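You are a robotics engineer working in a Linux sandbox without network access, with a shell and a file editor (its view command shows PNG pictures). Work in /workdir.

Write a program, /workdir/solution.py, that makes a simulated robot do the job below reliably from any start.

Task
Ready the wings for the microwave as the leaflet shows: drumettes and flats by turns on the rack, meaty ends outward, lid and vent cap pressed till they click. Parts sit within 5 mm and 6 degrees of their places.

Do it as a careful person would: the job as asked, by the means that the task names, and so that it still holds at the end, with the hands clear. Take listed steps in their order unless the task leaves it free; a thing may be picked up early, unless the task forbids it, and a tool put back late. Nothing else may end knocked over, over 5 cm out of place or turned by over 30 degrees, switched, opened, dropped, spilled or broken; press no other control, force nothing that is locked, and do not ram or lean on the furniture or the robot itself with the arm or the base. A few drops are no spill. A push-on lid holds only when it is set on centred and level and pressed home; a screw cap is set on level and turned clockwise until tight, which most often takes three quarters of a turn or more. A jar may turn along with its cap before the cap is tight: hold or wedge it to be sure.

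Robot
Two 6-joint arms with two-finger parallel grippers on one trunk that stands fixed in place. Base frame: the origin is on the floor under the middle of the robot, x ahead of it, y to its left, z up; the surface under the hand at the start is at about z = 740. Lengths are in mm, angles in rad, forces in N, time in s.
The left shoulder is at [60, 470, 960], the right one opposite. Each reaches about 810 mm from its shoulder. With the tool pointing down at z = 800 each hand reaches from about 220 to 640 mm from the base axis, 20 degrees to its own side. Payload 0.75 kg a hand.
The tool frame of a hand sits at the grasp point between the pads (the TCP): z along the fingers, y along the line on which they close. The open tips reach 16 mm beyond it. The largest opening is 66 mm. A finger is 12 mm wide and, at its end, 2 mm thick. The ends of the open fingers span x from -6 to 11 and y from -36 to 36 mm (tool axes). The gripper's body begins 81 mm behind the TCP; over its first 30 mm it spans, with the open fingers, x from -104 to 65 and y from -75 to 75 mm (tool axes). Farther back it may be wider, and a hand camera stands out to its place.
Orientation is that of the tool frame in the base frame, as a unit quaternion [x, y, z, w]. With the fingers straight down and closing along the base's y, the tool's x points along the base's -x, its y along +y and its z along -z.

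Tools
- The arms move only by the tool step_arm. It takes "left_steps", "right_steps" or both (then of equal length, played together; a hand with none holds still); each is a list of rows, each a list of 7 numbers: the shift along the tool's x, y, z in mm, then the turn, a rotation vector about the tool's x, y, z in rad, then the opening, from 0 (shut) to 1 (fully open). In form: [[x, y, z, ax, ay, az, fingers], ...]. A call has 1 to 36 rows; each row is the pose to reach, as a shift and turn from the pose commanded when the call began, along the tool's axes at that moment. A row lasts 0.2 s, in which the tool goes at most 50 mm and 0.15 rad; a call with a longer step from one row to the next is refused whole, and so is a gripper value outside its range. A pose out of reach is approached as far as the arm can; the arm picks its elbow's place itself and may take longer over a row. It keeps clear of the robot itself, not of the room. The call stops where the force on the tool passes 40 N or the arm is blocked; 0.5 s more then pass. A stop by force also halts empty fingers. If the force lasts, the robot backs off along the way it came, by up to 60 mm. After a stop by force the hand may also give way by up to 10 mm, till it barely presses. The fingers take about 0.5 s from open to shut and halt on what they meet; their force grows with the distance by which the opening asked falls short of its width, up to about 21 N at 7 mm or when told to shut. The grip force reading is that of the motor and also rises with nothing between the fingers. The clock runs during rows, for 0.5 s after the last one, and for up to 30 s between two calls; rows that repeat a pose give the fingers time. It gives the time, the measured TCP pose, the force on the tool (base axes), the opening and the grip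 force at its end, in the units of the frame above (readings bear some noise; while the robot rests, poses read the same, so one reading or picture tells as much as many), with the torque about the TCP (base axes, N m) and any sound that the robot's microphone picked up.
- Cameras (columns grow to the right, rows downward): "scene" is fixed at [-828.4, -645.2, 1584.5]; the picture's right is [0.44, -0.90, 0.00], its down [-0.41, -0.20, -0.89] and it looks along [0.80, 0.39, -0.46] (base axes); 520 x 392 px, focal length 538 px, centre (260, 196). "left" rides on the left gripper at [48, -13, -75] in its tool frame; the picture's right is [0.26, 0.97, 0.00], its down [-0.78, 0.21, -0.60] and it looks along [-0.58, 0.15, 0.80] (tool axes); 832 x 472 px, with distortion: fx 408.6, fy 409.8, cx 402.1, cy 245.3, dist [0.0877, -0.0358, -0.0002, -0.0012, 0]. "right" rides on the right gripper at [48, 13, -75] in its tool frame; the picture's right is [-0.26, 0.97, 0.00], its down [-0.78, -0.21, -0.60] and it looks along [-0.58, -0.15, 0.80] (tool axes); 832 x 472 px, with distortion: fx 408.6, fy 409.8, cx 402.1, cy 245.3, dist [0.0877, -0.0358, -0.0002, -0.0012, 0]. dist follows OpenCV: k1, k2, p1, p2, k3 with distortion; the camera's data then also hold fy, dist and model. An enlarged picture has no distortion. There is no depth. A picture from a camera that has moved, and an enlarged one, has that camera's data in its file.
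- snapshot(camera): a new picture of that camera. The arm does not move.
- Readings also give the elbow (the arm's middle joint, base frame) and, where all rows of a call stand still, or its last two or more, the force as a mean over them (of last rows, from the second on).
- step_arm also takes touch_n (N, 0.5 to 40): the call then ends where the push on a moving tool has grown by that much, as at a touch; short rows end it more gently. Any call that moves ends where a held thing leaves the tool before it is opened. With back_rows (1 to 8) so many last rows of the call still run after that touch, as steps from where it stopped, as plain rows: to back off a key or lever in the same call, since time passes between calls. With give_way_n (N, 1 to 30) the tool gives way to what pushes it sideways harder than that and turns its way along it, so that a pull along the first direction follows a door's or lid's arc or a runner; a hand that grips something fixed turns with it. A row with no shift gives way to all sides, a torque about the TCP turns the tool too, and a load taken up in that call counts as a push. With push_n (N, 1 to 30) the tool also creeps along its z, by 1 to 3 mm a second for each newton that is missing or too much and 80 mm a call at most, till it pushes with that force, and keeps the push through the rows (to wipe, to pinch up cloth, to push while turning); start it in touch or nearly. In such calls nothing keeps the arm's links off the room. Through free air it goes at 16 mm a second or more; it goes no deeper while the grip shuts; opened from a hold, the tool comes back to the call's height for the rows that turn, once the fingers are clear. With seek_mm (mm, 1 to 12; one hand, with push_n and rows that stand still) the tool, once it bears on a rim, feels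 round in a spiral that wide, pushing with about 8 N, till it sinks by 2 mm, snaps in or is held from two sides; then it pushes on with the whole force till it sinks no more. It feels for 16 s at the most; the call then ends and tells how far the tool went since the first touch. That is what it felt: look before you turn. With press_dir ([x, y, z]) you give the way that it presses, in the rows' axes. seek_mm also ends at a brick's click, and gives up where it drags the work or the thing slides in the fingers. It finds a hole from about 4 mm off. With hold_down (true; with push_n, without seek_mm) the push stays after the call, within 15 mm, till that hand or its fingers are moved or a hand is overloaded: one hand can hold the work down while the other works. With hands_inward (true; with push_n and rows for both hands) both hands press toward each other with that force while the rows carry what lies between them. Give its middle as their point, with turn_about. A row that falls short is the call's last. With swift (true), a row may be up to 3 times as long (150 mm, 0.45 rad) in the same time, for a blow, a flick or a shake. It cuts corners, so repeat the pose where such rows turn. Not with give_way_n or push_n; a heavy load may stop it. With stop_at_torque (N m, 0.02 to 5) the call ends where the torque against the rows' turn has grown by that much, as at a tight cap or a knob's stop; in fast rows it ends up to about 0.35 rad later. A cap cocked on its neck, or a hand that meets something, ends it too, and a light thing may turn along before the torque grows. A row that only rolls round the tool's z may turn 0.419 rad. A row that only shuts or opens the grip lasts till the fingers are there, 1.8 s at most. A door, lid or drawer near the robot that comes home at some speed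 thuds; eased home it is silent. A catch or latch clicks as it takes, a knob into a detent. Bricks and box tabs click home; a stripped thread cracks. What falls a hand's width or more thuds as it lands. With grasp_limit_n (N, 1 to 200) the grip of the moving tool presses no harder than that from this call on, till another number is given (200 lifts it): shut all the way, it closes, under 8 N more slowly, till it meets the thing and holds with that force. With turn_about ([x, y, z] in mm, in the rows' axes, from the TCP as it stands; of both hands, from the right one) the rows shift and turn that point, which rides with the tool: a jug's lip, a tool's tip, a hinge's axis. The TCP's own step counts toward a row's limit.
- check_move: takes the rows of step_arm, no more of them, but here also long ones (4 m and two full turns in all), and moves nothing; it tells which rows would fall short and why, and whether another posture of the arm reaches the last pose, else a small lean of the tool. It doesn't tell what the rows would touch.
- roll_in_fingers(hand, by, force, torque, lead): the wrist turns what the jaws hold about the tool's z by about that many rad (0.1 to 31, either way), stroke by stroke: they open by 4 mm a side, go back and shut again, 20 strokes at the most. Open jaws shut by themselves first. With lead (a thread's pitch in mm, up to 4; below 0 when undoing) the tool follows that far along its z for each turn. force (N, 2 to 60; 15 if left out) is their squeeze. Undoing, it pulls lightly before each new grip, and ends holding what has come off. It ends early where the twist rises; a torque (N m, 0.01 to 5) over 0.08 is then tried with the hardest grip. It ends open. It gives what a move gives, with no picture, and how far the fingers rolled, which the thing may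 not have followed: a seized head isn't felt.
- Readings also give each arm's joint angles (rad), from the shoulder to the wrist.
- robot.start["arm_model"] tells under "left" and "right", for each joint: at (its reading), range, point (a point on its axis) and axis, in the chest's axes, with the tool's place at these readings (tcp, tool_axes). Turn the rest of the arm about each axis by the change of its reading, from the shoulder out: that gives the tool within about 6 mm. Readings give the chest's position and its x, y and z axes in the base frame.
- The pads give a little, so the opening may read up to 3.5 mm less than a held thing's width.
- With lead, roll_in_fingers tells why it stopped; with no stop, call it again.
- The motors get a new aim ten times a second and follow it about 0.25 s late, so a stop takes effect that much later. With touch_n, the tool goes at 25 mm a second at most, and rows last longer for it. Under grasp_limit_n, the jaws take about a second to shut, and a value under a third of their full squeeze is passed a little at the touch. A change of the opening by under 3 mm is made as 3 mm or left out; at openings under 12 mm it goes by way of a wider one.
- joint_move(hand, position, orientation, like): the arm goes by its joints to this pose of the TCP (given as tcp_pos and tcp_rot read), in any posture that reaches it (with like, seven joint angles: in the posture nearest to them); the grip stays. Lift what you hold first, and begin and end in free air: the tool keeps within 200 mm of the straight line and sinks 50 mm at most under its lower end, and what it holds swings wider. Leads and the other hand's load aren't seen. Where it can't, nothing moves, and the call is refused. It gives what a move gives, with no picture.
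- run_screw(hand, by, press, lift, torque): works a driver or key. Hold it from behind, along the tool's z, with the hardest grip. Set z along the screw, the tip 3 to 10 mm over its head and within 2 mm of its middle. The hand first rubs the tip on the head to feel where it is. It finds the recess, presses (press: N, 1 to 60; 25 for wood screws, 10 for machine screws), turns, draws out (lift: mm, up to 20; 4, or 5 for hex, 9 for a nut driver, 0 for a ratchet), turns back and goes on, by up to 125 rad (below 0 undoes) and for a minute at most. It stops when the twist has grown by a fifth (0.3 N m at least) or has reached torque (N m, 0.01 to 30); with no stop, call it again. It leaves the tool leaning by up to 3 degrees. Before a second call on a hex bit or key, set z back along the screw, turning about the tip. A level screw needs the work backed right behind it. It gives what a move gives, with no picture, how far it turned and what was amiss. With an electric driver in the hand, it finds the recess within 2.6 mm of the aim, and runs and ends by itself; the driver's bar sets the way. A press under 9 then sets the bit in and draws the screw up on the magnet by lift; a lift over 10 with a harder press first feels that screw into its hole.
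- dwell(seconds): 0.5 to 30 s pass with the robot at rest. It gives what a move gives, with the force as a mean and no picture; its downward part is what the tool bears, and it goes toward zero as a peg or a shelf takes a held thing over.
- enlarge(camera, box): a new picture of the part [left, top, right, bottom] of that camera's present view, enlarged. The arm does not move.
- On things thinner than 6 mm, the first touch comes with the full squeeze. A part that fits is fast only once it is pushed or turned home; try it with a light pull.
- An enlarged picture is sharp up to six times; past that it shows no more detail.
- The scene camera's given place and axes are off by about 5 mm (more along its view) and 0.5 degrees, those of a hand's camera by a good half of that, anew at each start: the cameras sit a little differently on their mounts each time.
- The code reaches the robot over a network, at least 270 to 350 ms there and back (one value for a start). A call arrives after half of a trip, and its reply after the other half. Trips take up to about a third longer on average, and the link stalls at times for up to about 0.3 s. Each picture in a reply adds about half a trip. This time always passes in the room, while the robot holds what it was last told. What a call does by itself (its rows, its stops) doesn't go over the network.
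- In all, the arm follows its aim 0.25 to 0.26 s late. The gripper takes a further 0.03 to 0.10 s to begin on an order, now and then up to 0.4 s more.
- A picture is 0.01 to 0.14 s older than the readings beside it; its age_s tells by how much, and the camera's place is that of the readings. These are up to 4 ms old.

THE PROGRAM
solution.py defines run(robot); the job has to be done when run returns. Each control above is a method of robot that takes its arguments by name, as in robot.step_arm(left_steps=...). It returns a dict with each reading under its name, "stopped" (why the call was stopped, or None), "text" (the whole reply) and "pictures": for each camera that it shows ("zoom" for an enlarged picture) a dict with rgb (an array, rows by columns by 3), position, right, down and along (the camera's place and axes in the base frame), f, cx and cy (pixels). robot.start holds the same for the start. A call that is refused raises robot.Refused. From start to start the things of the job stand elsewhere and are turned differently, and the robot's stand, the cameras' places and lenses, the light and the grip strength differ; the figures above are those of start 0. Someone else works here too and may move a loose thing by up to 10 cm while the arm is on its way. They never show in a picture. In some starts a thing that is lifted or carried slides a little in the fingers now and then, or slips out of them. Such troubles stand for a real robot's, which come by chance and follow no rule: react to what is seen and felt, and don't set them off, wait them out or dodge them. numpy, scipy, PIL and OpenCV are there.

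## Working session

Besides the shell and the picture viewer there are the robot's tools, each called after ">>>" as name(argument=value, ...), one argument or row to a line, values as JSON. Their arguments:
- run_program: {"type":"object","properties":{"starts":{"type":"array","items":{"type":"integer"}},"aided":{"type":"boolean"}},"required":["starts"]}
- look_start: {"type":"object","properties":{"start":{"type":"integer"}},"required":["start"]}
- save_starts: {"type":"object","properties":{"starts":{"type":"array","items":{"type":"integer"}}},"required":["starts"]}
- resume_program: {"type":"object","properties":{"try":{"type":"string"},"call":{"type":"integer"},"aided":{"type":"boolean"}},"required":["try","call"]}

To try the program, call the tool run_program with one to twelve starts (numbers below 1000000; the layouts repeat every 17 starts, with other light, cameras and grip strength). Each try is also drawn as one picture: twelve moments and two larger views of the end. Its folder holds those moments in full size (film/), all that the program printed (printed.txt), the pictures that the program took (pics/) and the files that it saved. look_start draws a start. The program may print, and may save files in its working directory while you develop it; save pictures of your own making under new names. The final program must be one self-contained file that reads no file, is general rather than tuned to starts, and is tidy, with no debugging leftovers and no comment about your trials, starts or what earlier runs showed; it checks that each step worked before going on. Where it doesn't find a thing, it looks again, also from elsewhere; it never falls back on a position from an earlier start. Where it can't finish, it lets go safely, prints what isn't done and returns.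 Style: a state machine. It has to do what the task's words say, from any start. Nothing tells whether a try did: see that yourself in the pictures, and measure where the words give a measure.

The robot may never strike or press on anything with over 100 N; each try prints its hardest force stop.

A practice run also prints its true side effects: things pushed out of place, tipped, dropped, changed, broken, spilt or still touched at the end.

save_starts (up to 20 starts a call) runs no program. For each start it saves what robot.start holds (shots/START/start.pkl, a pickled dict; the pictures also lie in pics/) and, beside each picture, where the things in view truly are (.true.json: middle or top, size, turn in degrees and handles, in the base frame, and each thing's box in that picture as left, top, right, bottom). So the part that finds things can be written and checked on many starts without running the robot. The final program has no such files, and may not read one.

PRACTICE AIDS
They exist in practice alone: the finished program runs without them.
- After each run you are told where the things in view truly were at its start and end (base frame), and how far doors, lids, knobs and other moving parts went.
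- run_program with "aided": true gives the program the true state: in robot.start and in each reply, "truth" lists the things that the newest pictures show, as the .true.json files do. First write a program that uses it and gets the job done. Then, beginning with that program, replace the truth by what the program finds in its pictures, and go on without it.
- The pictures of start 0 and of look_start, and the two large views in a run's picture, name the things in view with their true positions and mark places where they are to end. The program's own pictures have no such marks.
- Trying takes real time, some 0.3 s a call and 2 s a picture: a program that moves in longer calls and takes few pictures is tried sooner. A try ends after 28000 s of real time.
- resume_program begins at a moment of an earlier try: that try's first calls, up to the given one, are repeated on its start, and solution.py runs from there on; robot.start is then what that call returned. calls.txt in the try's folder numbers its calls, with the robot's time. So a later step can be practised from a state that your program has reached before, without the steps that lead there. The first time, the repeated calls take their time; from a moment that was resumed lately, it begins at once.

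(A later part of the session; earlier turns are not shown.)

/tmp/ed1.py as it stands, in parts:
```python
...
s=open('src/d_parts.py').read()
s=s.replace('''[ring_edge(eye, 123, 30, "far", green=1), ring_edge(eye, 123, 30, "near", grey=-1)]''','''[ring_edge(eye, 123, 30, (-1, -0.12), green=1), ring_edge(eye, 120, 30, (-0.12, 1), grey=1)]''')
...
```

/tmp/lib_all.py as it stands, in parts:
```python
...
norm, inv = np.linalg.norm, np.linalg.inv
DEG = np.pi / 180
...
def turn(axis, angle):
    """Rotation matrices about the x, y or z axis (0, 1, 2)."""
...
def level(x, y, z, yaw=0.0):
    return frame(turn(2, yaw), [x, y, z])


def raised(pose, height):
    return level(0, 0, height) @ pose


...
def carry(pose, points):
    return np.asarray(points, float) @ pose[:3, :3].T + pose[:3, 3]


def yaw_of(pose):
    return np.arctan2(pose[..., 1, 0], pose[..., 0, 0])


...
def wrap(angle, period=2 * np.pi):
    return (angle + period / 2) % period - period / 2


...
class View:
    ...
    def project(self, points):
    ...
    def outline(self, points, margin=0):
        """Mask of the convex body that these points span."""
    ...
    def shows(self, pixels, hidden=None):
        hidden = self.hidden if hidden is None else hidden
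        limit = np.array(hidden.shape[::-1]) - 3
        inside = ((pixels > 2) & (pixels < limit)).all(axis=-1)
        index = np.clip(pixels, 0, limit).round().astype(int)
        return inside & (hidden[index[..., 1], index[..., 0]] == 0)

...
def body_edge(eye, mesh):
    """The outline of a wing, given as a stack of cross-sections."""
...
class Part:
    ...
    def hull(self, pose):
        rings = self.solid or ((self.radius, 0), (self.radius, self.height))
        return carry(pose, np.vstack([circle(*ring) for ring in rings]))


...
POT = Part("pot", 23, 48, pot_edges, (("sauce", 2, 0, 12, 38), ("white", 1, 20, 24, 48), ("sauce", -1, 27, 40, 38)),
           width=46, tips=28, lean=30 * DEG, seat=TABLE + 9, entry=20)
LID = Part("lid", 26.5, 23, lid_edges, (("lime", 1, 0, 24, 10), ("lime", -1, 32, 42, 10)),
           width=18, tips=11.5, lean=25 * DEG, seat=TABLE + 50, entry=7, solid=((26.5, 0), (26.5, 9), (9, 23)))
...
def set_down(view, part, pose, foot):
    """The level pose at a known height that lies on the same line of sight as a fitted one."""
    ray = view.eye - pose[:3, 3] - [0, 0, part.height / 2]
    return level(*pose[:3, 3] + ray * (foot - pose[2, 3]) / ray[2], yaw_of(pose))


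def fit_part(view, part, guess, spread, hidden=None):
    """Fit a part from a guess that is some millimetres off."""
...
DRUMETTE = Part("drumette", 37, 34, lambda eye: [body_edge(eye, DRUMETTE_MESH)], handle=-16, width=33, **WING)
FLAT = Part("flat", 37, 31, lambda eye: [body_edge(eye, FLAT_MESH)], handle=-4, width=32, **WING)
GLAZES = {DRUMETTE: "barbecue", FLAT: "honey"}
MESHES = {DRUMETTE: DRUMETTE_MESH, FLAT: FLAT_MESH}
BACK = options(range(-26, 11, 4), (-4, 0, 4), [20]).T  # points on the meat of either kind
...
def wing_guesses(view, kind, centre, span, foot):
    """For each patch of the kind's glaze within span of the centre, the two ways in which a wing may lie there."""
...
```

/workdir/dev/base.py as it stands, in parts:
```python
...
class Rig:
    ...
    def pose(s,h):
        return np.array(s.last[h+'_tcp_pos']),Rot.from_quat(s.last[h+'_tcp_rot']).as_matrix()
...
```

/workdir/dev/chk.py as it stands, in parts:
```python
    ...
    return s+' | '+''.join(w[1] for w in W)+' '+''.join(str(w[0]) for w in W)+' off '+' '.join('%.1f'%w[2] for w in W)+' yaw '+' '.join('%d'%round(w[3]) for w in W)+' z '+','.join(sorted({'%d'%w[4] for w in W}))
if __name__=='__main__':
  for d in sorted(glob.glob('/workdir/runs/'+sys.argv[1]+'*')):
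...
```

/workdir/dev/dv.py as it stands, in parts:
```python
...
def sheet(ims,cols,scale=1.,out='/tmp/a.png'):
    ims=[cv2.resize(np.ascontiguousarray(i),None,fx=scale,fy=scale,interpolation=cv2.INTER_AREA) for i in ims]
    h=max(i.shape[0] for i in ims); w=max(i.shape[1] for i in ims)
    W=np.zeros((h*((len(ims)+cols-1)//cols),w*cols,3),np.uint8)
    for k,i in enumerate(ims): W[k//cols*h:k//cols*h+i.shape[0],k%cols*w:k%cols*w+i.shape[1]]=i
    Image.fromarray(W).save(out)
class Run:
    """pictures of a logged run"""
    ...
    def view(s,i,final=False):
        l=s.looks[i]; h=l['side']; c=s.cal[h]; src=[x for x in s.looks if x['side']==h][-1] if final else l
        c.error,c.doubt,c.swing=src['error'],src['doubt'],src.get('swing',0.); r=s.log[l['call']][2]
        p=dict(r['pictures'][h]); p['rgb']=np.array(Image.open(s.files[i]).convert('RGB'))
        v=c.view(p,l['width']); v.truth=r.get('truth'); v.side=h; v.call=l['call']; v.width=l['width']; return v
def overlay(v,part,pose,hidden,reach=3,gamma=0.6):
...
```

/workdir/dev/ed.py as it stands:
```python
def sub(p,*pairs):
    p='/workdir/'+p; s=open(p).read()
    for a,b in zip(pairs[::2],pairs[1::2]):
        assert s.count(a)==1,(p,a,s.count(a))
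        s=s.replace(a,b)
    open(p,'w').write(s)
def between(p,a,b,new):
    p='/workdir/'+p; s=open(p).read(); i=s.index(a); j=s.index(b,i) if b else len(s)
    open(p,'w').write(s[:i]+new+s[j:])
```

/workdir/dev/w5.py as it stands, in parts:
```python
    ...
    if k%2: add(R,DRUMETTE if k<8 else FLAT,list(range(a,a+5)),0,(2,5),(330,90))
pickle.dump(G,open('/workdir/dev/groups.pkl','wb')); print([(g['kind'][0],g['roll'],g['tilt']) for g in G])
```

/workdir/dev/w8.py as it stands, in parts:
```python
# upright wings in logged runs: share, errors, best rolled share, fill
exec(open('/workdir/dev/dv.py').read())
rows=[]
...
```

```bash
cd /workdir; python3 -c "
import pickle,numpy as np
np.set_printoptions(precision=1,suppress=True)
G=pickle.load(open('dev/groups.pkl','rb'))
print(type(G),len(G))
for g in (G if isinstance(G,list) else G.items()):
    print({k:(v if k!='pose' else np.array(v)[:3,3]) for k,v in g.items()} if isinstance(g,dict) else g)
" | cut -c1-260; cat dev/w7.py | head -60
```

```text
<class 'list'> 45
{'run': '030_start33', 'kind': 'flat', 'looks': [8, 9, 10, 11, 12], 'roll': 0, 'P': array([[  0.9,   0.4,   0. , 527.5],
       [ -0.4,   0.9,   0. , 282.5],
       [  0. ,   0. ,   1. , 740.5],
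       [  0. ,   0. ,   0. ,   1. ]]), 'tilt': 0}
{'run': '030_start33', 'kind': 'flat', 'looks': [14, 15, 16, 17, 18], 'roll': -48, 'P': array([[  0.9,   0.2,   0.3, 527.4],
       [ -0.4,   0.6,   0.7, 285.7],
       [  0. ,  -0.7,   0.7, 748.6],
       [  0. ,   0. ,   0. ,   1. ]]), 'tilt': 48}
{'run': '030_start33', 'kind': 'flat', 'looks': [20, 21, 22, 23, 24], 'roll': -104, 'P': array([[  1. ,  -0.1,   0.3, 531.9],
       [ -0.3,  -0.2,   0.9, 286.2],
       [  0. ,  -1. ,  -0.2, 758.7],
       [  0. ,   0. ,   0. ,   1. ]]), 'tilt': 104}
{'run': '030_start33', 'kind': 'flat', 'looks': [26, 27, 28, 29, 30], 'roll': -135, 'P': array([[  0.9,  -0.3,   0.3, 530.6],
       [ -0.4,  -0.7,   0.7, 280.3],
       [  0. ,  -0.7,  -0.7, 767. ],
       [  0. ,   0. ,   0. ,   1. ]]), 'tilt': 135}
{'run': '030_start33', 'kind': 'flat', 'looks': [32, 33, 34, 35, 36], 'roll': 155, 'P': array([[  0.8,  -0.5,  -0.2, 537.1],
       [ -0.5,  -0.8,  -0.4, 306. ],
       [  0. ,   0.4,  -0.9, 768. ],
       [  0. ,   0. ,   0. ,   1. ]]), 'tilt': 155}
{'run': '030_start33', 'kind': 'flat', 'looks': [38, 39, 40, 41, 42], 'roll': 101, 'P': array([[  0.9,  -0.1,  -0.4, 540.9],
       [ -0.4,  -0.2,  -0.9, 309.3],
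       [  0. ,   1. ,  -0.2, 760. ],
       [  0. ,   0. ,   0. ,   1. ]]), 'tilt': 101}
{'run': '030_start33', 'kind': 'flat', 'looks': [44, 45, 46, 47, 48], 'roll': 68, 'P': array([[  0.9,   0.2,  -0.4, 534.3],
       [ -0.4,   0.3,  -0.8, 305.6],
       [  0. ,   0.9,   0.4, 751.2],
       [  0. ,   0. ,   0. ,   1. ]]), 'tilt': 68}
{'run': '030_start33', 'kind': 'flat', 'looks': [50, 51, 52, 53, 54], 'roll': 0, 'P': array([[  1. ,   0.3,   0. , 535.5],
       [ -0.3,   1. ,   0. , 302.5],
       [  0. ,   0. ,   1. , 740.5],
       [  0. ,   0. ,   0. ,   1. ]]), 'tilt': 0}
{'run': '030_start33', 'kind': 'flat', 'looks': [56, 57, 58, 59, 60], 'roll': 68, 'P': array([[  0.9,   0.1,  -0.3, 541.4],
       [ -0.3,   0.4,  -0.9, 306. ],
       [  0. ,   0.9,   0.4, 751.2],
       [  0. ,   0. ,   0. ,   1. ]]), 'tilt': 68}
{'run': '030_start33', 'kind': 'flat', 'looks': [62, 63, 64, 65, 66], 'roll': 113, 'P': array([[  1. ,  -0.1,  -0.3, 532.4],
       [ -0.3,  -0.4,  -0.9, 318.2],
       [  0. ,   0.9,  -0.4, 761.1],
       [  0. ,   0. ,   0. ,   1. ]]), 'tilt': 113}
{'run': '030_start33', 'kind': 'flat', 'looks': [68, 69, 70, 71, 72], 'roll': 155, 'P': array([[  0.9,  -0.4,  -0.2, 545.6],
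       [ -0.5,  -0.8,  -0.4, 306.3],
       [  0. ,   0.4,  -0.9, 768. ],
       [  0. ,   0. ,   0. ,   1. ]]), 'tilt': 155}
{'run': '030_start33', 'kind': 'flat', 'looks': [74, 75, 76, 77, 78], 'roll': -135, 'P': array([[  1. ,  -0.2,   0.2, 532.1],
       [ -0.3,  -0.7,   0.7, 287.1],
       [  0. ,  -0.7,  -0.7, 767. ],
       [  0. ,   0. ,   0. ,   1. ]]), 'tilt': 135}
{'run': '030_start33', 'kind': 'flat', 'looks': [80, 81, 82, 83, 84], 'roll': -104, 'P': array([[  1. ,  -0. ,   0.2, 532.9],
       [ -0.2,  -0.2,   1. , 292.7],
       [  0. ,  -1. ,  -0.2, 758.7],
       [  0. ,   0. ,   0. ,   1. ]]), 'tilt': 104}
{'run': '030_start33', 'kind': 'flat', 'looks': [86, 87, 88, 89, 90], 'roll': -48, 'P': array([[  0.9,   0.2,   0.2, 527.7],
       [ -0.3,   0.6,   0.7, 288.6],
       [  0. ,  -0.7,   0.7, 748.6],
       [  0. ,   0. ,   0. ,   1. ]]), 'tilt': 48}
{'run': '030_start33', 'kind': 'flat', 'looks': [92, 93, 94, 95, 96], 'roll': 0, 'P': array([[  0.9,   0.4,   0. , 535.5],
       [ -0.4,   0.9,   0. , 297.5],
       [  0. ,   0. ,   1. , 740.5],
       [  0. ,   0. ,   0. ,   1. ]]), 'tilt': 0}
{'run': '030_start33', 'kind': 'drumette', 'looks': [107, 108, 109, 110, 111], 'roll': 0, 'P': array([[  1. ,   0.3,   0. , 529.5],
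       [ -0.3,   1. ,   0. , 283.5],
       [  0. ,   0. ,   1. , 740.5],
       [  0. ,   0. ,   0. ,   1. ]]), 'tilt': 0}
{'run': '030_start33', 'kind': 'drumette', 'looks': [113, 114, 115, 116, 117], 'roll': -41, 'P': array([[  0.9,   0.2,   0.2, 529.8],
       [ -0.3,   0.7,   0.6, 285.6],
       [  0. ,  -0.7,   0.8, 745.8],
       [  0. ,   0. ,   0. ,   1. ]]), 'tilt': 41}
{'run': '030_start33', 'kind': 'drumette', 'looks': [119, 120, 121, 122, 123], 'roll': -98, 'P': array([[  0.9,  -0.1,   0.4, 529. ],
       [ -0.4,  -0.1,   0.9, 285.4],
       [  0. ,  -1. ,  -0.1, 755.4],
       [  0. ,   0. ,   0. ,   1. ]]), 'tilt': 98}
{'run': '030_start33', 'kind': 'drumette', 'looks': [125, 126, 127, 128, 129], 'roll': -98, 'P': array([[  0.9,  -0.1,   0.4, 526. ],
       [ -0.4,  -0.1,   0.9, 274.4],
       [  0. ,  -1. ,  -0.1, 755.4],
       [  0. ,   0. ,   0. ,   1. ]]), 'tilt': 98}
{'run': '030_start33', 'kind': 'drumette', 'looks': [131, 132, 133, 134, 135], 'roll': -98, 'P': array([[  0.9,  -0.1,   0.4, 522. ],
       [ -0.4,  -0.1,   0.9, 271.4],
       [  0. ,  -1. ,  -0.1, 755.4],
       [  0. ,   0. ,   0. ,   1. ]]), 'tilt': 98}
{'run': '030_start33', 'kind': 'drumette', 'looks': [137, 138, 139, 140, 141], 'roll': -98, 'P': array([[  1. ,  -0. ,   0.3, 525.4],
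       [ -0.3,  -0.1,   0.9, 268.9],
       [  0. ,  -1. ,  -0.1, 755.4],
       [  0. ,   0. ,   0. ,   1. ]]), 'tilt': 98}
{'run': '030_start33', 'kind': 'drumette', 'looks': [143, 144, 145, 146, 147], 'roll': -98, 'P': array([[  1. ,  -0. ,   0.3, 525.1],
       [ -0.3,  -0.1,   0.9, 268. ],
       [  0. ,  -1. ,  -0.1, 755.4],
       [  0. ,   0. ,   0. ,   1. ]]), 'tilt': 98}
{'run': '030_start33', 'kind': 'drumette', 'looks': [149, 150, 151, 152, 153], 'roll': -98, 'P': array([[  1. ,  -0. ,   0.3, 524.1],
       [ -0.3,  -0.1,   0.9, 268. ],
       [  0. ,  -1. ,  -0.1, 755.4],
       [  0. ,   0. ,   0. ,   1. ]]), 'tilt': 98}
{'run': '030_start33', 'kind': 'drumette', 'looks': [155, 156, 157, 158, 159], 'roll': -41, 'P': array([[  1. ,   0.2,   0.1, 532.9],
       [ -0.2,   0.7,   0.6, 289.3],
       [  0. ,  -0.7,   0.8, 745.8],
       [  0. ,   0. ,   0. ,   1. ]]), 'tilt': 41}
{'run': '030_start33', 'kind': 'drumette', 'looks': [161, 162, 163, 164, 165], 'roll': 0, 'P': array([[  0.9,   0.3,   0. , 536.5],
       [ -0.3,   0.9,   0. , 302.5],
       [  0. ,   0. ,   1. , 740.5],
       [  0. ,   0. ,   0. ,   1. ]]), 'tilt': 0}
{'run': '030_start33', 'kind': 'drumette', 'looks': [167, 168, 169, 170, 171], 'roll': 53, 'P': array([[  1. ,   0.2,  -0.2, 539.1],
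       [ -0.3,   0.6,  -0.8, 312. ],
       [  0. ,   0.8,   0.6, 746.5],
       [  0. ,   0. ,   0. ,   1. ]]), 'tilt': 53}
{'run': '030_start33', 'kind': 'drumette', 'looks': [173, 174, 175, 176, 177], 'roll': 89, 'P': array([[  0.9,   0. ,  -0.3, 546.2],
       [ -0.3,   0. ,  -0.9, 316. ],
       [  0. ,   1. ,   0. , 754.7],
       [  0. ,   0. ,   0. ,   1. ]]), 'tilt': 89}
{'run': '028_start22', 'kind': 'drumette', 'looks': [14, 15, 16], 'roll': 89, 'P': array([[   1. ,   -0. ,    0.1,  366.6],
       [   0.1,    0. ,   -1. , -232.7],
       [   0. ,    1. ,    0. ,  754.7],
       [   0. ,    0. ,    0. ,    1. ]]), 'tilt': 89}
{'run': '028_start22', 'kind': 'drumette', 'looks': [27, 28, 29], 'roll': 53, 'P': array([[   1. ,   -0.1,    0.1,  372.3],
       [   0.1,    0.6,   -0.8, -233.1],
       [   0. ,    0.8,    0.6,  746.5],
       [   0. ,    0. ,    0. ,    1. ]]), 'tilt': 53}
{'run': '028_start22', 'kind': 'drumette', 'looks': [39, 40, 41], 'roll': 0, 'P': array([[   0.9,   -0.5,    0. ,  378. ],
       [   0.5,    0.9,    0. , -274. ],
       [   0. ,    0. ,    1. ,  740.5],
       [   0. ,    0. ,    0. ,    1. ]]), 'tilt': 0}
{'run': '028_start22', 'kind': 'drumette', 'looks': [50, 51, 52], 'roll': -98, 'P': array([[   0.9,    0.1,   -0.5,  380.4],
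       [   0.5,   -0.1,    0.9, -280.2],
       [   0. ,   -1. ,   -0.1,  755.4],
       [   0. ,    0. ,    0. ,    1. ]]), 'tilt': 98}
{'run': '028_start22', 'kind': 'drumette', 'looks': [63, 64, 65], 'roll': -98, 'P': array([[   0.6,    0.1,   -0.8,  406.5],
       [   0.8,   -0.1,    0.6, -307.9],
       [   0. ,   -1. ,   -0.1,  755.4],
       [   0. ,    0. ,    0. ,    1. ]]), 'tilt': 98}
{'run': '028_start22', 'kind': 'drumette', 'looks': [76, 77, 78], 'roll': -98, 'P': array([[   0.5,    0.1,   -0.9,  410. ],
       [   0.9,   -0.1,    0.5, -306.7],
       [   0. ,   -1. ,   -0.1,  755.4],
       [   0. ,    0. ,    0. ,    1. ]]), 'tilt': 98}
{'run': '028_start22', 'kind': 'drumette', 'looks': [87, 88, 89], 'roll': 0, 'P': array([[   0.8,   -0.6,    0. ,  379. ],
       [   0.6,    0.8,    0. , -280. ],
       [   0. ,    0. ,    1. ,  740.5],
       [   0. ,    0. ,    0. ,    1. ]]), 'tilt': 0}
{'run': '028_start22', 'kind': 'drumette', 'looks': [98, 99, 100], 'roll': 53, 'P': array([[   0.8,   -0.3,    0.4,  370.6],
       [   0.5,    0.5,   -0.7, -261.1],
       [   0. ,    0.8,    0.6,  746.5],
       [   0. ,    0. ,    0. ,    1. ]]), 'tilt': 53}
{'run': '028_start22', 'kind': 'drumette', 'looks': [111, 112, 113], 'roll': 53, 'P': array([[   1. ,    0.1,   -0.2,  373.4],
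       [  -0.2,    0.6,   -0.8, -239.4],
       [   0. ,    0.8,    0.6,  746.5],
       [   0. ,    0. ,    0. ,    1. ]]), 'tilt': 53}
{'run': '028_start22', 'kind': 'drumette', 'looks': [126, 127, 128], 'roll': 53, 'P': array([[   1. ,   -0. ,    0. ,  376.3],
       [   0.1,    0.6,   -0.8, -237. ],
       [   0. ,    0.8,    0.6,  746.5],
       [   0. ,    0. ,    0. ,    1. ]]), 'tilt': 53}
{'run': '027_start33', 'kind': 'drumette', 'looks': [52, 53, 54, 55, 56], 'roll': 0, 'P': array([[  1. ,  -0.3,   0. , 331. ],
       [  0.3,   1. ,   0. ,  64. ],
       [  0. ,   0. ,   1. , 740.5],
       [  0. ,   0. ,   0. ,   1. ]]), 'tilt': 0}
{'run': '027_start33', 'kind': 'drumette', 'looks': [80, 81, 82, 83, 84], 'roll': 0, 'P': array([[  0.9,   0.4,   0. , 334. ],
       [ -0.4,   0.9,   0. , 115. ],
       [  0. ,   0. ,   1. , 740.5],
       [  0. ,   0. ,   0. ,   1. ]]), 'tilt': 0}
{'run': '027_start33', 'kind': 'drumette', 'looks': [108, 109, 110, 111, 112], 'roll': 0, 'P': array([[  0.9,   0.5,   0. , 336. ],
       [ -0.5,   0.9,   0. , 118. ],
       [  0. ,   0. ,   1. , 740.5],
       [  0. ,   0. ,   0. ,   1. ]]), 'tilt': 0}
{'run': '027_start33', 'kind': 'drumette', 'looks': [136, 137, 138, 139, 140], 'roll': 0, 'P': array([[  0.9,  -0.3,   0. , 332. ],
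       [  0.3,   0.9,   0. ,  62. ],
       [  0. ,   0. ,   1. , 740.5],
       [  0. ,   0. ,   0. ,   1. ]]), 'tilt': 0}
{'run': '027_start33', 'kind': 'flat', 'looks': [170, 171, 172, 173, 174], 'roll': 0, 'P': array([[  1. ,   0. ,   0. , 331. ],
       [ -0. ,   1. ,   0. ,  77. ],
       [  0. ,   0. ,   1. , 740.5],
       [  0. ,   0. ,   0. ,   1. ]]), 'tilt': 0}
{'run': '027_start33', 'kind': 'flat', 'looks': [198, 199, 200, 201, 202], 'roll': 0, 'P': array([[  1. ,   0.1,   0. , 331. ],
       [ -0.1,   1. ,   0. , 101. ],
       [  0. ,   0. ,   1. , 740.5],
       [  0. ,   0. ,   0. ,   1. ]]), 'tilt': 0}
{'run': '027_start33', 'kind': 'flat', 'looks': [226, 227, 228, 229, 230], 'roll': 0, 'P': array([[  1. ,   0.1,   0. , 333. ],
       [ -0.1,   1. ,   0. , 118. ],
       [  0. ,   0. ,   1. , 740.5],
       [  0. ,   0. ,   0. ,   1. ]]), 'tilt': 0}
{'run': '027_start33', 'kind': 'flat', 'looks': [254, 255, 256, 257, 258], 'roll': 0, 'P': array([[  1. ,  -0.1,   0. , 332. ],
       [  0.1,   1. ,   0. ,  58. ],
       [  0. ,   0. ,   1. , 740.5],
       [  0. ,   0. ,   0. ,   1. ]]), 'tilt': 0}
import pickle,numpy as np
exec(open('/workdir/dev/ed.py').read())
def table(n):
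    X,AX,rad,P=pickle.load(open('/workdir/dev/mesh2_%s_16_17.pkl'%n,'rb'))
    return '\n'.join('    %5.1f %4.1f'%(x,a)+''.join(' %4.1f'%v for v in r) for x,a,r in zip(X,AX,rad))
between('src/e_wings.py','def wing_mesh','WING = dict(','''def wing_mesh(table):
    """Each line is a cross-section: its x, the height of its middle, and its radius in sixteen directions."""
    rows = np.array(table.split(), float).reshape(-1, 18)
    spokes = np.roll(circle(1, 0, 16), 1, axis=1)
    mesh = np.insert(rows[:, :2], 1, 0, axis=1)[:, None] + rows[:, 2:, None] * spokes
    return np.maximum(mesh, [-np.inf, -np.inf, 0])


# The meaty end of a wing lies at -x; its origin is in the middle of its flat underside.
DRUMETTE_MESH = wing_mesh("""
%s""")
FLAT_MESH = wing_mesh("""
%s""")

'''%(table('drumette'),table('flat')))
```

```bash
cd /workdir; cat > dev/w9.py <<'E'
# share of every lie, for wings of known lie
exec(open('/workdir/dev/dv.py').read())
import time
def rolled2(kind,roll,pitch):
    mesh = MESHES[kind] @ (turn(1,pitch)@turn(0, roll)).T
    held = mesh[np.argmin(abs(mesh[:, 0, 0] - kind.handle))]
    mesh -= [0, (held[:, 1].min() + held[:, 1].max()) / 2, mesh[..., 2].min()]
    part = replace(kind, edges=lambda eye: [body_edge(eye, mesh)], roll=roll)
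    MESHES[part] = mesh
    return part
ST={DRUMETTE:((-41,4),(-98,5),(53,4),(89,8)),FLAT:((-48,-4),(-104,3),(-135,14),(154,4),(105,0),(68,3))}
LL={k:[k]+[rolled2(k,r*DEG,p*DEG) for r,p in ST[k]] for k in ST}
def fill(v,kind,lie,pose):
    m=cv2.erode(v.outline(carry(pose,MESHES[lie][2:12].reshape(-1,3))),np.ones((3,3)))&(1-v.hidden)
    return (v.cues[GLAZES[kind]][m>0]>0).mean() if m.sum() else 0
def shares(v,kind,g,hidden):
    out=[]
    for lie in LL[kind]:
        ro=.06 if lie.roll else .03
        fs=[fit_part(v,lie,p,[6,6,1.5,ro,ro,.25],hidden) for p in g]
        out.append([(f.share,f.count,fill(v,kind,lie,f.pose),yaw_of(f.pose),*f.pose[:2,3]) for f in fs])
    return np.array(out)
if __name__=='__main__':
    G=pickle.load(open('/workdir/dev/groups.pkl','rb')); Rs={}; res=[]
    for g in G:
        R=Rs.setdefault(g['run'],None) or Run(g['run']); Rs[g['run']]=R; kind=DRUMETTE if g['kind']=='drumette' else FLAT
        S=[]; t0=time.time()
        for i in g['looks']:
            v=R.view(i); gs=list(wing_guesses(v,kind,g['P'][:3,3],35,744))
            if gs: S.append(shares(v,kind,[raised(p,-4) for p in gs[0]],v.hidden))
        res.append((g,S))
        if S:
            b=np.array([s[:,:,0].max(1) for s in S]); rolls=np.array([round(l.roll/DEG) for l in LL[kind]])
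            print(g['kind'][0],g['roll'],'mean',b.mean(0),'pick',rolls[b.argmax(1)],'%.2fs'%((time.time()-t0)/len(S)),flush=True)
    pickle.dump(res,open('/tmp/w9.pkl','wb'))
E
python3 dev/w9.py
```

```text
f 0 mean [0.78 0.4  0.39 0.45 0.43 0.34 0.41] pick [0 0 0 0 0] 0.53s
f -48 mean [0.38 0.73 0.46 0.43 0.35 0.45 0.45] pick [-48 -48 -48 -48 -48] 0.51s
f -104 mean [0.44 0.43 0.76 0.48 0.38 0.47 0.37] pick [-104 -104 -104 -104 -104] 0.52s
f -135 mean [0.47 0.35 0.5  0.73 0.41 0.39 0.36] pick [-135 -135 -135 -135 -104] 0.54s
f 155 mean [0.38 0.45 0.4  0.42 0.71 0.41 0.44] pick [154 154 154 154 154] 0.55s
f 101 mean [0.39 0.38 0.47 0.4  0.37 0.71 0.4 ] pick [105 105 105 105 105] 0.54s
f 68 mean [0.43 0.45 0.39 0.43 0.38 0.42 0.76] pick [68 68 68 68 68] 0.55s
f 0 mean [0.81 0.36 0.4  0.41 0.41 0.4  0.41] pick [0 0 0 0 0] 0.53s
f 68 mean [0.4  0.47 0.39 0.36 0.4  0.43 0.74] pick [68 68 68 68 68] 0.52s
f 113 mean [0.33 0.35 0.49 0.39 0.39 0.65 0.32] pick [ 105  105  105 -104  105] 0.52s
f 155 mean [0.36 0.42 0.43 0.43 0.71 0.38 0.42] pick [154 154 154 154 154] 0.53s
f -135 mean [0.45 0.39 0.49 0.72 0.47 0.4  0.41] pick [-135 -135 -135 -135 -135] 0.52s
f -104 mean [0.44 0.44 0.79 0.49 0.42 0.45 0.43] pick [-104 -104 -104 -104 -104] 0.53s
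f -48 mean [0.38 0.72 0.47 0.42 0.38 0.43 0.44] pick [-48 -48 -48 -48 -48] 0.52s
f 0 mean [0.79 0.4  0.42 0.44 0.44 0.38 0.38] pick [0 0 0 0 0] 0.52s
d 0 mean [0.74 0.38 0.33 0.35 0.38] pick [0 0 0 0 0] 0.40s
d -41 mean [0.42 0.72 0.44 0.34 0.33] pick [-41 -41 -41 -41 -41] 0.39s
d -98 mean [0.35 0.49 0.78 0.36 0.3 ] pick [-98 -98 -98 -98 -98] 0.39s
d -98 mean [0.32 0.42 0.78 0.35 0.28] pick [-98 -98 -98 -98 -98] 0.39s
d -98 mean [0.3  0.42 0.79 0.35 0.32] pick [-98 -98 -98 -98 -98] 0.39s
d -98 mean [0.34 0.43 0.76 0.36 0.3 ] pick [-98 -98 -98 -98 -98] 0.40s
d -98 mean [0.34 0.46 0.73 0.35 0.29] pick [-98 -98 -98 -98 -98] 0.39s
d -98 mean [0.35 0.4  0.75 0.38 0.29] pick [-98 -98 -98 -98 -98] 0.39s
d -41 mean [0.4  0.74 0.43 0.34 0.32] pick [-41 -41 -41 -41 -41] 0.39s
d 0 mean [0.73 0.37 0.33 0.37 0.34] pick [0 0 0 0 0] 0.39s
d 53 mean [0.38 0.32 0.34 0.76 0.49] pick [53 53 53 53 53] 0.39s
d 89 mean [0.37 0.34 0.32 0.47 0.71] pick [89 89 89 89 89] 0.38s
d 89 mean [0.31 0.28 0.36 0.45 0.75] pick [89 89 89] 0.39s
d 53 mean [0.34 0.34 0.41 0.75 0.44] pick [53 53 53] 0.39s
d 0 mean [0.68 0.39 0.34 0.37 0.38] pick [0 0 0] 0.39s
d -98 mean [0.34 0.4  0.74 0.35 0.33] pick [-98 -98 -98] 0.39s
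d -98 mean [0.32 0.39 0.69 0.31 0.36] pick [-98 -98 -98] 0.39s
d -98 mean [0.33 0.4  0.75 0.37 0.31] pick [-98 -98 -98] 0.41s
d 0 mean [0.65 0.38 0.38 0.32 0.36] pick [0 0 0] 0.57s
d 53 mean [0.4  0.33 0.34 0.72 0.4 ] pick [53 53 53] 0.53s
d 53 mean [0.29 0.34 0.36 0.75 0.45] pick [53 53 53] 0.39s
d 53 mean [0.34 0.37 0.42 0.71 0.4 ] pick [53 53 53] 0.39s
d 0 mean [0.77 0.4  0.37 0.35 0.36] pick [0 0 0 0 0] 0.40s
d 0 mean [0.77 0.37 0.32 0.35 0.31] pick [0 0 0 0 0] 0.44s
d 0 mean [0.74 0.38 0.34 0.37 0.28] pick [0 0 0 0 0] 0.42s
d 0 mean [0.75 0.41 0.33 0.36 0.34] pick [0 0 0 0 0] 0.40s
f 0 mean [0.8  0.39 0.35 0.42 0.41 0.37 0.4 ] pick [0 0 0 0 0] 0.53s
f 0 mean [0.81 0.41 0.36 0.42 0.41 0.32 0.39] pick [0 0 0 0 0] 0.53s
f 0 mean [0.82 0.43 0.39 0.45 0.42 0.38 0.4 ] pick [0 0 0 0 0] 0.53s
f 0 mean [0.82 0.38 0.37 0.41 0.43 0.37 0.41] pick [0 0 0 0 0] 0.53s
```

```bash
cd /workdir; cat > dev/w10.py <<'E'
__name__='x'
exec(open('/workdir/dev/w9.py').read())
rows=[]
for run in sys.argv[2:]:
    R=Run(run)
    for i in range(0,len(R),3):
        v=R.view(i)
        if v.width<60 or not v.truth or any(t['name']=='splash cover' and t['centre'][2]>795 for t in v.truth): continue
        hid=v.hidden.copy()
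        for t in v.truth:
            if t['name']=='sauce pot lid' and t['centre'][2]>790:
                for p in (POT,LID): hid|=v.outline(p.hull(level(*t['centre'][:2],p.seat)),5)
        for t in v.truth:
            kind=DRUMETTE if 'drumette' in t['name'] else FLAT if 'wing flat' in t['name'] else None
            if kind is None: continue
            z=t['foot_top_z'][0]
            if z<747 and (i//3)%3: continue
            P=level(*t['centre'][:2],z,t['yaw']*DEG)
            if v.shows(v.project(carry(P,BACK)),hid).mean()<.6: continue
            gs=[g for g in wing_guesses(v,kind,P[:3,3],20,744)]
            if not gs: continue
            g=[raised(p,z-744) for p in gs[0]]
            rows.append(dict(run=run,i=i,kind=kind.name,z=z,d=norm(v.eye-P[:3,3]),tilt=t['tilt'],P=P,S=shares(v,kind,g,hid)))
pickle.dump(rows,open(sys.argv[1],'wb'))
E
(python3 dev/w10.py /tmp/w10a.pkl 025_start22 025_start30 024_start24 & python3 dev/w10.py /tmp/w10b.pkl 025_start39 025_start47 024_start27; wait)
cat > /tmp/q.py <<'E'
import pickle,numpy as np
np.set_printoptions(precision=2,suppress=True,linewidth=170)
R=pickle.load(open('/tmp/w10a.pkl','rb'))+pickle.load(open('/tmp/w10b.pkl','rb'))
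for k in ('drumette','flat'):
  for z in (744,749):
    for lo,hi in ((0,220),(220,400),(400,900)):
        m=[r for r in R if r['kind']==k and abs(r['z']-z)<2 and lo<r['d']<=hi and r['tilt']<4]
        if m:
            up=np.array([r['S'][0,:,0].max() for r in m]); ro=np.array([r['S'][1:,:,0].max() for r in m])
            print(k,z,lo,len(m),'up',np.percentile(up,[0,2,10,50]),'rolled',np.percentile(ro,[50,90,98,100]),'margin',np.percentile(up-ro,[0,2,10,50]))
for r in R:
    if r['tilt']>=4: print(r['run'],r['i'],r['kind'],r['z'],round(r['d']),r['tilt'],r['S'][:,:,0].max(1))
E
python3 /tmp/q.py
```

```text
drumette 744 0 1 up [0.82 0.82 0.82 0.82] rolled [0.42 0.42 0.42 0.42] margin [0.4 0.4 0.4 0.4]
drumette 744 220 10 up [0.42 0.45 0.57 0.79] rolled [0.46 0.53 0.56 0.56] margin [0.12 0.13 0.13 0.26]
drumette 744 400 29 up [0.36 0.38 0.47 0.78] rolled [0.57 0.66 0.71 0.75] margin [-0.18 -0.17 -0.13  0.18]
drumette 749 0 7 up [0.24 0.29 0.51 0.77] rolled [0.49 0.58 0.61 0.62] margin [-0.18 -0.14  0.01  0.34]
drumette 749 220 107 up [0.31 0.41 0.54 0.65] rolled [0.52 0.61 0.66 0.68] margin [-0.3  -0.11 -0.03  0.12]
drumette 749 400 3 up [0.38 0.39 0.4  0.47] rolled [0.49 0.52 0.53 0.53] margin [-0.15 -0.14 -0.13 -0.03]
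flat 744 0 5 up [0.86 0.86 0.86 0.89] rolled [0.44 0.5  0.5  0.5 ] margin [0.37 0.37 0.38 0.45]
flat 744 220 38 up [0.36 0.37 0.41 0.78] rolled [0.52 0.6  0.65 0.7 ] margin [-0.2  -0.19 -0.12  0.26]
flat 744 400 39 up [0.33 0.35 0.42 0.68] rolled [0.54 0.62 0.65 0.67] margin [-0.2  -0.17 -0.1   0.11]
flat 749 0 1 up [0.84 0.84 0.84 0.84] rolled [0.55 0.55 0.55 0.55] margin [0.29 0.29 0.29 0.29]
flat 749 220 43 up [0.46 0.48 0.62 0.74] rolled [0.51 0.62 0.64 0.68] margin [-0.03 -0.03  0.04  0.23]
025_start22 90 drumette 737.0 338 97 [0.43 0.43 0.49 0.49 0.43]
025_start22 99 drumette 737.0 189 97 [0.45 0.4  0.29 0.44 0.57]
025_start22 117 drumette 740.0 327 89 [0.4  0.42 0.57 0.5  0.66]
025_start22 144 drumette 740.0 342 89 [0.43 0.47 0.4  0.6  0.6 ]
025_start22 189 drumette 740.0 328 89 [0.44 0.35 0.41 0.53 0.7 ]
```

```bash
cd /workdir; cat > dev/w11.py <<'E'
__name__='x'
exec(open('/workdir/dev/w9.py').read())
RR=pickle.load(open('/tmp/w10a.pkl','rb'))+pickle.load(open('/tmp/w10b.pkl','rb'))
m=[r for r in RR if r['kind']=='drumette' and abs(r['z']-749)<2 and r['tilt']<4]
m.sort(key=lambda r:r['S'][0,:,0].max()-r['S'][1:,:,0].max())
ims=[];Rs={}
for r in m[:6]+m[12:60:8]:
    R=Rs.setdefault(r['run'],None) or Run(r['run']); Rs[r['run']]=R; v=R.view(r['i'])
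    s=r['S'][0][r['S'][0,:,0].argmax()]; p=level(s[4],s[5],749,s[3])
    f=fit_part(v,DRUMETTE,p,[3,3,1.5,.03,.03,.25],v.hidden)
    c=v.project(carry(r['P'],[0,0,15])).astype(int); im=overlay(v,DRUMETTE,f.pose,v.hidden*0)
    im=np.pad(im,((80,80),(80,80),(0,0)))[c[1]:c[1]+160,c[0]:c[0]+160]; ims.append(cv2.resize(im,None,fx=2,fy=2,interpolation=cv2.INTER_NEAREST)); print(r['run'],r['i'],r['S'][:,:,0].max(1),f.share)
sheet(ims,4)
E
python3 dev/w11.py
```

```text
025_start39 177 [0.31 0.34 0.39 0.61 0.31] 0.41509433962264153
025_start39 162 [0.35 0.34 0.53 0.58 0.48] 0.28846153846153844
025_start39 156 [0.24 0.31 0.42 0.28 0.27] 0.2903225806451613
024_start24 93 [0.38 0.46 0.43 0.53 0.48] 0.3835616438356164
025_start39 192 [0.57 0.52 0.43 0.68 0.57] 0.4411764705882353
025_start30 129 [0.47 0.57 0.33 0.54 0.49] 0.40540540540540543
025_start22 174 [0.57 0.49 0.53 0.61 0.54] 0.527027027027027
024_start27 114 [0.63 0.55 0.55 0.6  0.48] 0.52
025_start47 147 [0.54 0.48 0.38 0.47 0.42] 0.4794520547945205
025_start39 162 [0.56 0.39 0.45 0.48 0.3 ] 0.5857142857142857
025_start30 90 [0.66 0.55 0.48 0.48 0.37] 0.6164383561643836
025_start39 186 [0.67 0.5  0.39 0.49 0.55] 0.6666666666666666
```

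View /tmp/a.png

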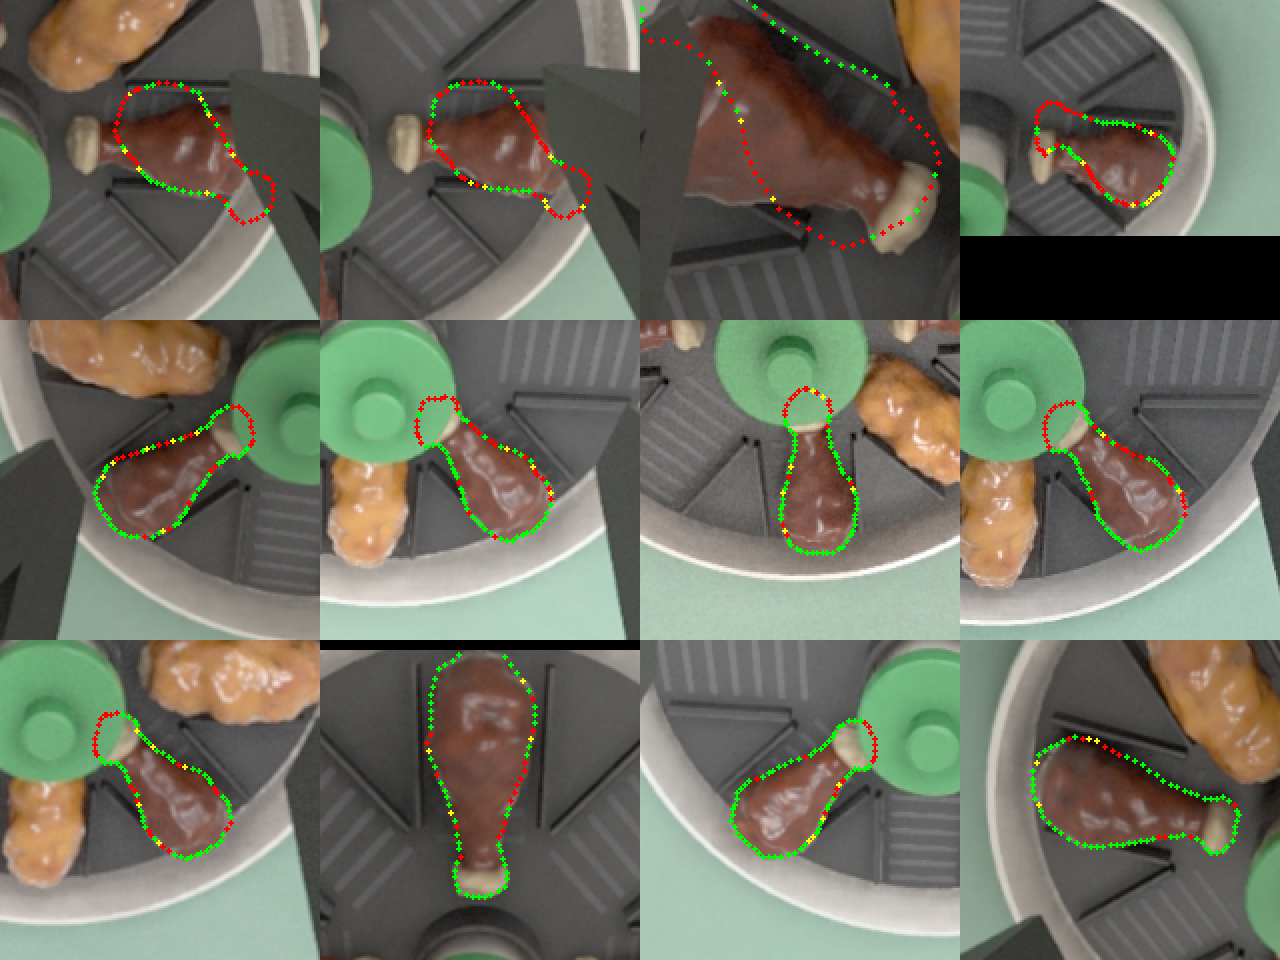

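```bash
cd /workdir; cat > dev/w12.py <<'E'
__name__='x'
exec(open('/workdir/dev/w9.py').read())
import random
# cases: (view,kind,pose,hidden,rolled)
def cases(runs,step,off):
  for run in runs:
    R=Run(run)
    for i in range(len(R)):
        if R.looks[i]['width']<60: continue
        T=R.log[R.looks[i]['call']][2].get('truth') or []
        if any(t['name']=='splash cover' and t['centre'][2]>795 for t in T): continue
        ws=[t for t in T if ('drumette' in t['name'] or 'wing flat' in t['name']) and (t['tilt']>20 or (i%step==off and t['foot_top_z'][0]>747))]
        if not ws: continue
        v=R.view(i); hid=v.hidden.copy()
        for t in T:
            if t['name']=='sauce pot lid' and t['centre'][2]>790:
                for p in (POT,LID): hid|=v.outline(p.hull(level(*t['centre'][:2],p.seat)),5)
        for t in ws:
            kind=DRUMETTE if 'drumette' in t['name'] else FLAT
            P=level(*t['centre'][:2],749,t['yaw']*DEG)
            if v.shows(v.project(carry(P,BACK)),hid).mean()<.8 or norm(v.eye-P[:3,3])>420: continue
            yield v,kind,P,hid,t['tilt']>20,run,i
CUES={'now':{"warmth":-0.6,"light":0},'warmth':{"warmth":-1},'warm':{"warm":-0.6},'both':{"warm":-0.4,"warmth":-0.4},'both+l':{"warm":-0.5,"warmth":-0.5,"light":0},'red':{"red":-0.5,"redness":-0.5}}
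be=body_edge; cur={}
def body_edge(eye,mesh): return be(eye,mesh)._replace(cues=cur['c'])
rows=[]
for v,kind,P,hid,ro,run,i in cases(sys.argv[2:],7,int(sys.argv[1])):
    d={}
    for n,c in CUES.items():
        cur['c']=c; out=[]
        for lie in LL[kind]:
            k=.06 if lie.roll else .03; f=fit_part(v,lie,P,[6,6,1.5,k,k,.25],hid); p=set_down(v,lie,f.pose,749)
            out.append((f.share,np.degrees(wrap(yaw_of(p)-yaw_of(P))),*(inv(P)@p)[:2,3]))
        d[n]=np.array(out)
    rows.append((kind.name,ro,run,i,norm(v.eye-P[:3,3]),d))
pickle.dump(rows,open('/tmp/w12_%s.pkl'%sys.argv[1],'wb'))
E
(python3 dev/w12.py 0 025_start22 025_start30  & python3 dev/w12.py 1 025_start39 025_start47 024_start27; wait)
cat > /tmp/q.py <<'E'
import pickle,numpy as np
np.set_printoptions(precision=2,suppress=True,linewidth=170)
R=pickle.load(open('/tmp/w12_0.pkl','rb'))+pickle.load(open('/tmp/w12_1.pkl','rb'))
for k,ro in (('drumette',0),('flat',0),('drumette',1)):
    m=[r for r in R if r[0]==k and r[1]==ro]; print(k,ro,len(m))
    for n in m[0][5]:
        A=np.array([r[5][n] for r in m]); up=A[:,0,0]; o=A[:,1:,0].max(1)
        print('  %7s'%n,'up',np.percentile(up,[0,10,50]),'rolled',np.percentile(o,[10,50,90]),'margin',np.percentile(up-o,[0,2,10,50,90,100]),'err',A[:,0,1:].mean(0),A[:,0,1:].std(0))
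E
python3 /tmp/q.py
```

```text
drumette 0 35
      now up [0.49 0.61 0.68] rolled [0.46 0.54 0.62] margin [-0.    0.02  0.07  0.16  0.23  0.31] err [-0.6   0.27 -1.02] [1.26 3.21 2.87]
   warmth up [0.46 0.62 0.72] rolled [0.4  0.47 0.56] margin [0.01 0.03 0.09 0.25 0.36 0.41] err [-0.66  0.1  -1.05] [0.79 3.2  2.97]
     warm up [0.44 0.49 0.61] rolled [0.41 0.46 0.53] margin [-0.01 -0.    0.03  0.13  0.26  0.39] err [-0.51  0.8  -1.13] [0.76 3.28 3.04]
     both up [0.53 0.56 0.65] rolled [0.38 0.46 0.57] margin [-0.03 -0.02  0.08  0.18  0.36  0.48] err [-0.43  0.53 -1.05] [0.77 3.29 2.98]
   both+l up [0.54 0.61 0.7 ] rolled [0.46 0.53 0.61] margin [-0.1  -0.04  0.02  0.18  0.29  0.4 ] err [-0.52  0.6  -1.07] [0.83 3.38 3.01]
      red up [0.44 0.55 0.65] rolled [0.38 0.44 0.51] margin [-0.03  0.01  0.06  0.2   0.33  0.42] err [-0.4   0.57 -1.07] [0.6  3.26 3.04]
flat 0 15
      now up [0.66 0.71 0.75] rolled [0.38 0.5  0.62] margin [0.12 0.13 0.16 0.27 0.38 0.39] err [-0.19 -0.11 -0.31] [0.69 3.45 3.46]
   warmth up [0.61 0.65 0.72] rolled [0.36 0.43 0.53] margin [0.11 0.11 0.15 0.29 0.45 0.46] err [-0.32  0.27 -0.4 ] [0.52 3.61 3.39]
     warm up [0.36 0.43 0.5 ] rolled [0.42 0.49 0.58] margin [-0.17 -0.15 -0.07  0.04  0.12  0.21] err [-0.02  0.5  -0.46] [1.56 3.49 3.41]
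     both up [0.51 0.53 0.6 ] rolled [0.38 0.46 0.56] margin [-0.02  0.    0.07  0.13  0.22  0.3 ] err [-0.    0.51 -0.36] [1.07 3.72 3.47]
   both+l up [0.62 0.68 0.75] rolled [0.39 0.48 0.55] margin [0.16 0.16 0.18 0.25 0.34 0.36] err [-0.3   0.2  -0.29] [0.86 3.62 3.5 ]
      red up [0.33 0.43 0.56] rolled [0.41 0.47 0.58] margin [-0.08 -0.06  0.    0.07  0.22  0.26] err [-0.07  0.57 -0.33] [1.47 3.81 3.49]
drumette 1 42
      now up [0.23 0.34 0.43] rolled [0.64 0.72 0.78] margin [-0.58 -0.54 -0.42 -0.28 -0.15  0.01] err [ 6.26 -1.5   6.77] [3.2  1.68 0.99]
   warmth up [0.16 0.23 0.35] rolled [0.59 0.69 0.76] margin [-0.63 -0.61 -0.48 -0.33 -0.18 -0.09] err [ 6.41 -0.89  7.21] [3.67 1.69 1.09]
     warm up [0.25 0.3  0.35] rolled [0.51 0.58 0.69] margin [-0.48 -0.43 -0.35 -0.23 -0.09 -0.01] err [ 4.88 -0.34  7.47] [3.63 1.51 1.02]
     both up [0.25 0.3  0.34] rolled [0.54 0.59 0.67] margin [-0.52 -0.43 -0.37 -0.26 -0.14 -0.01] err [ 5.64 -0.47  7.33] [3.03 1.44 0.97]
   both+l up [0.2  0.32 0.4 ] rolled [0.61 0.69 0.78] margin [-0.53 -0.51 -0.4  -0.29 -0.16 -0.06] err [ 5.73 -1.19  6.81] [2.91 1.8  0.9 ]
      red up [0.21 0.27 0.34] rolled [0.51 0.58 0.65] margin [-0.47 -0.44 -0.34 -0.23 -0.09  0.01] err [ 5.32 -0.4   7.46] [3.26 1.7  0.97]
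```

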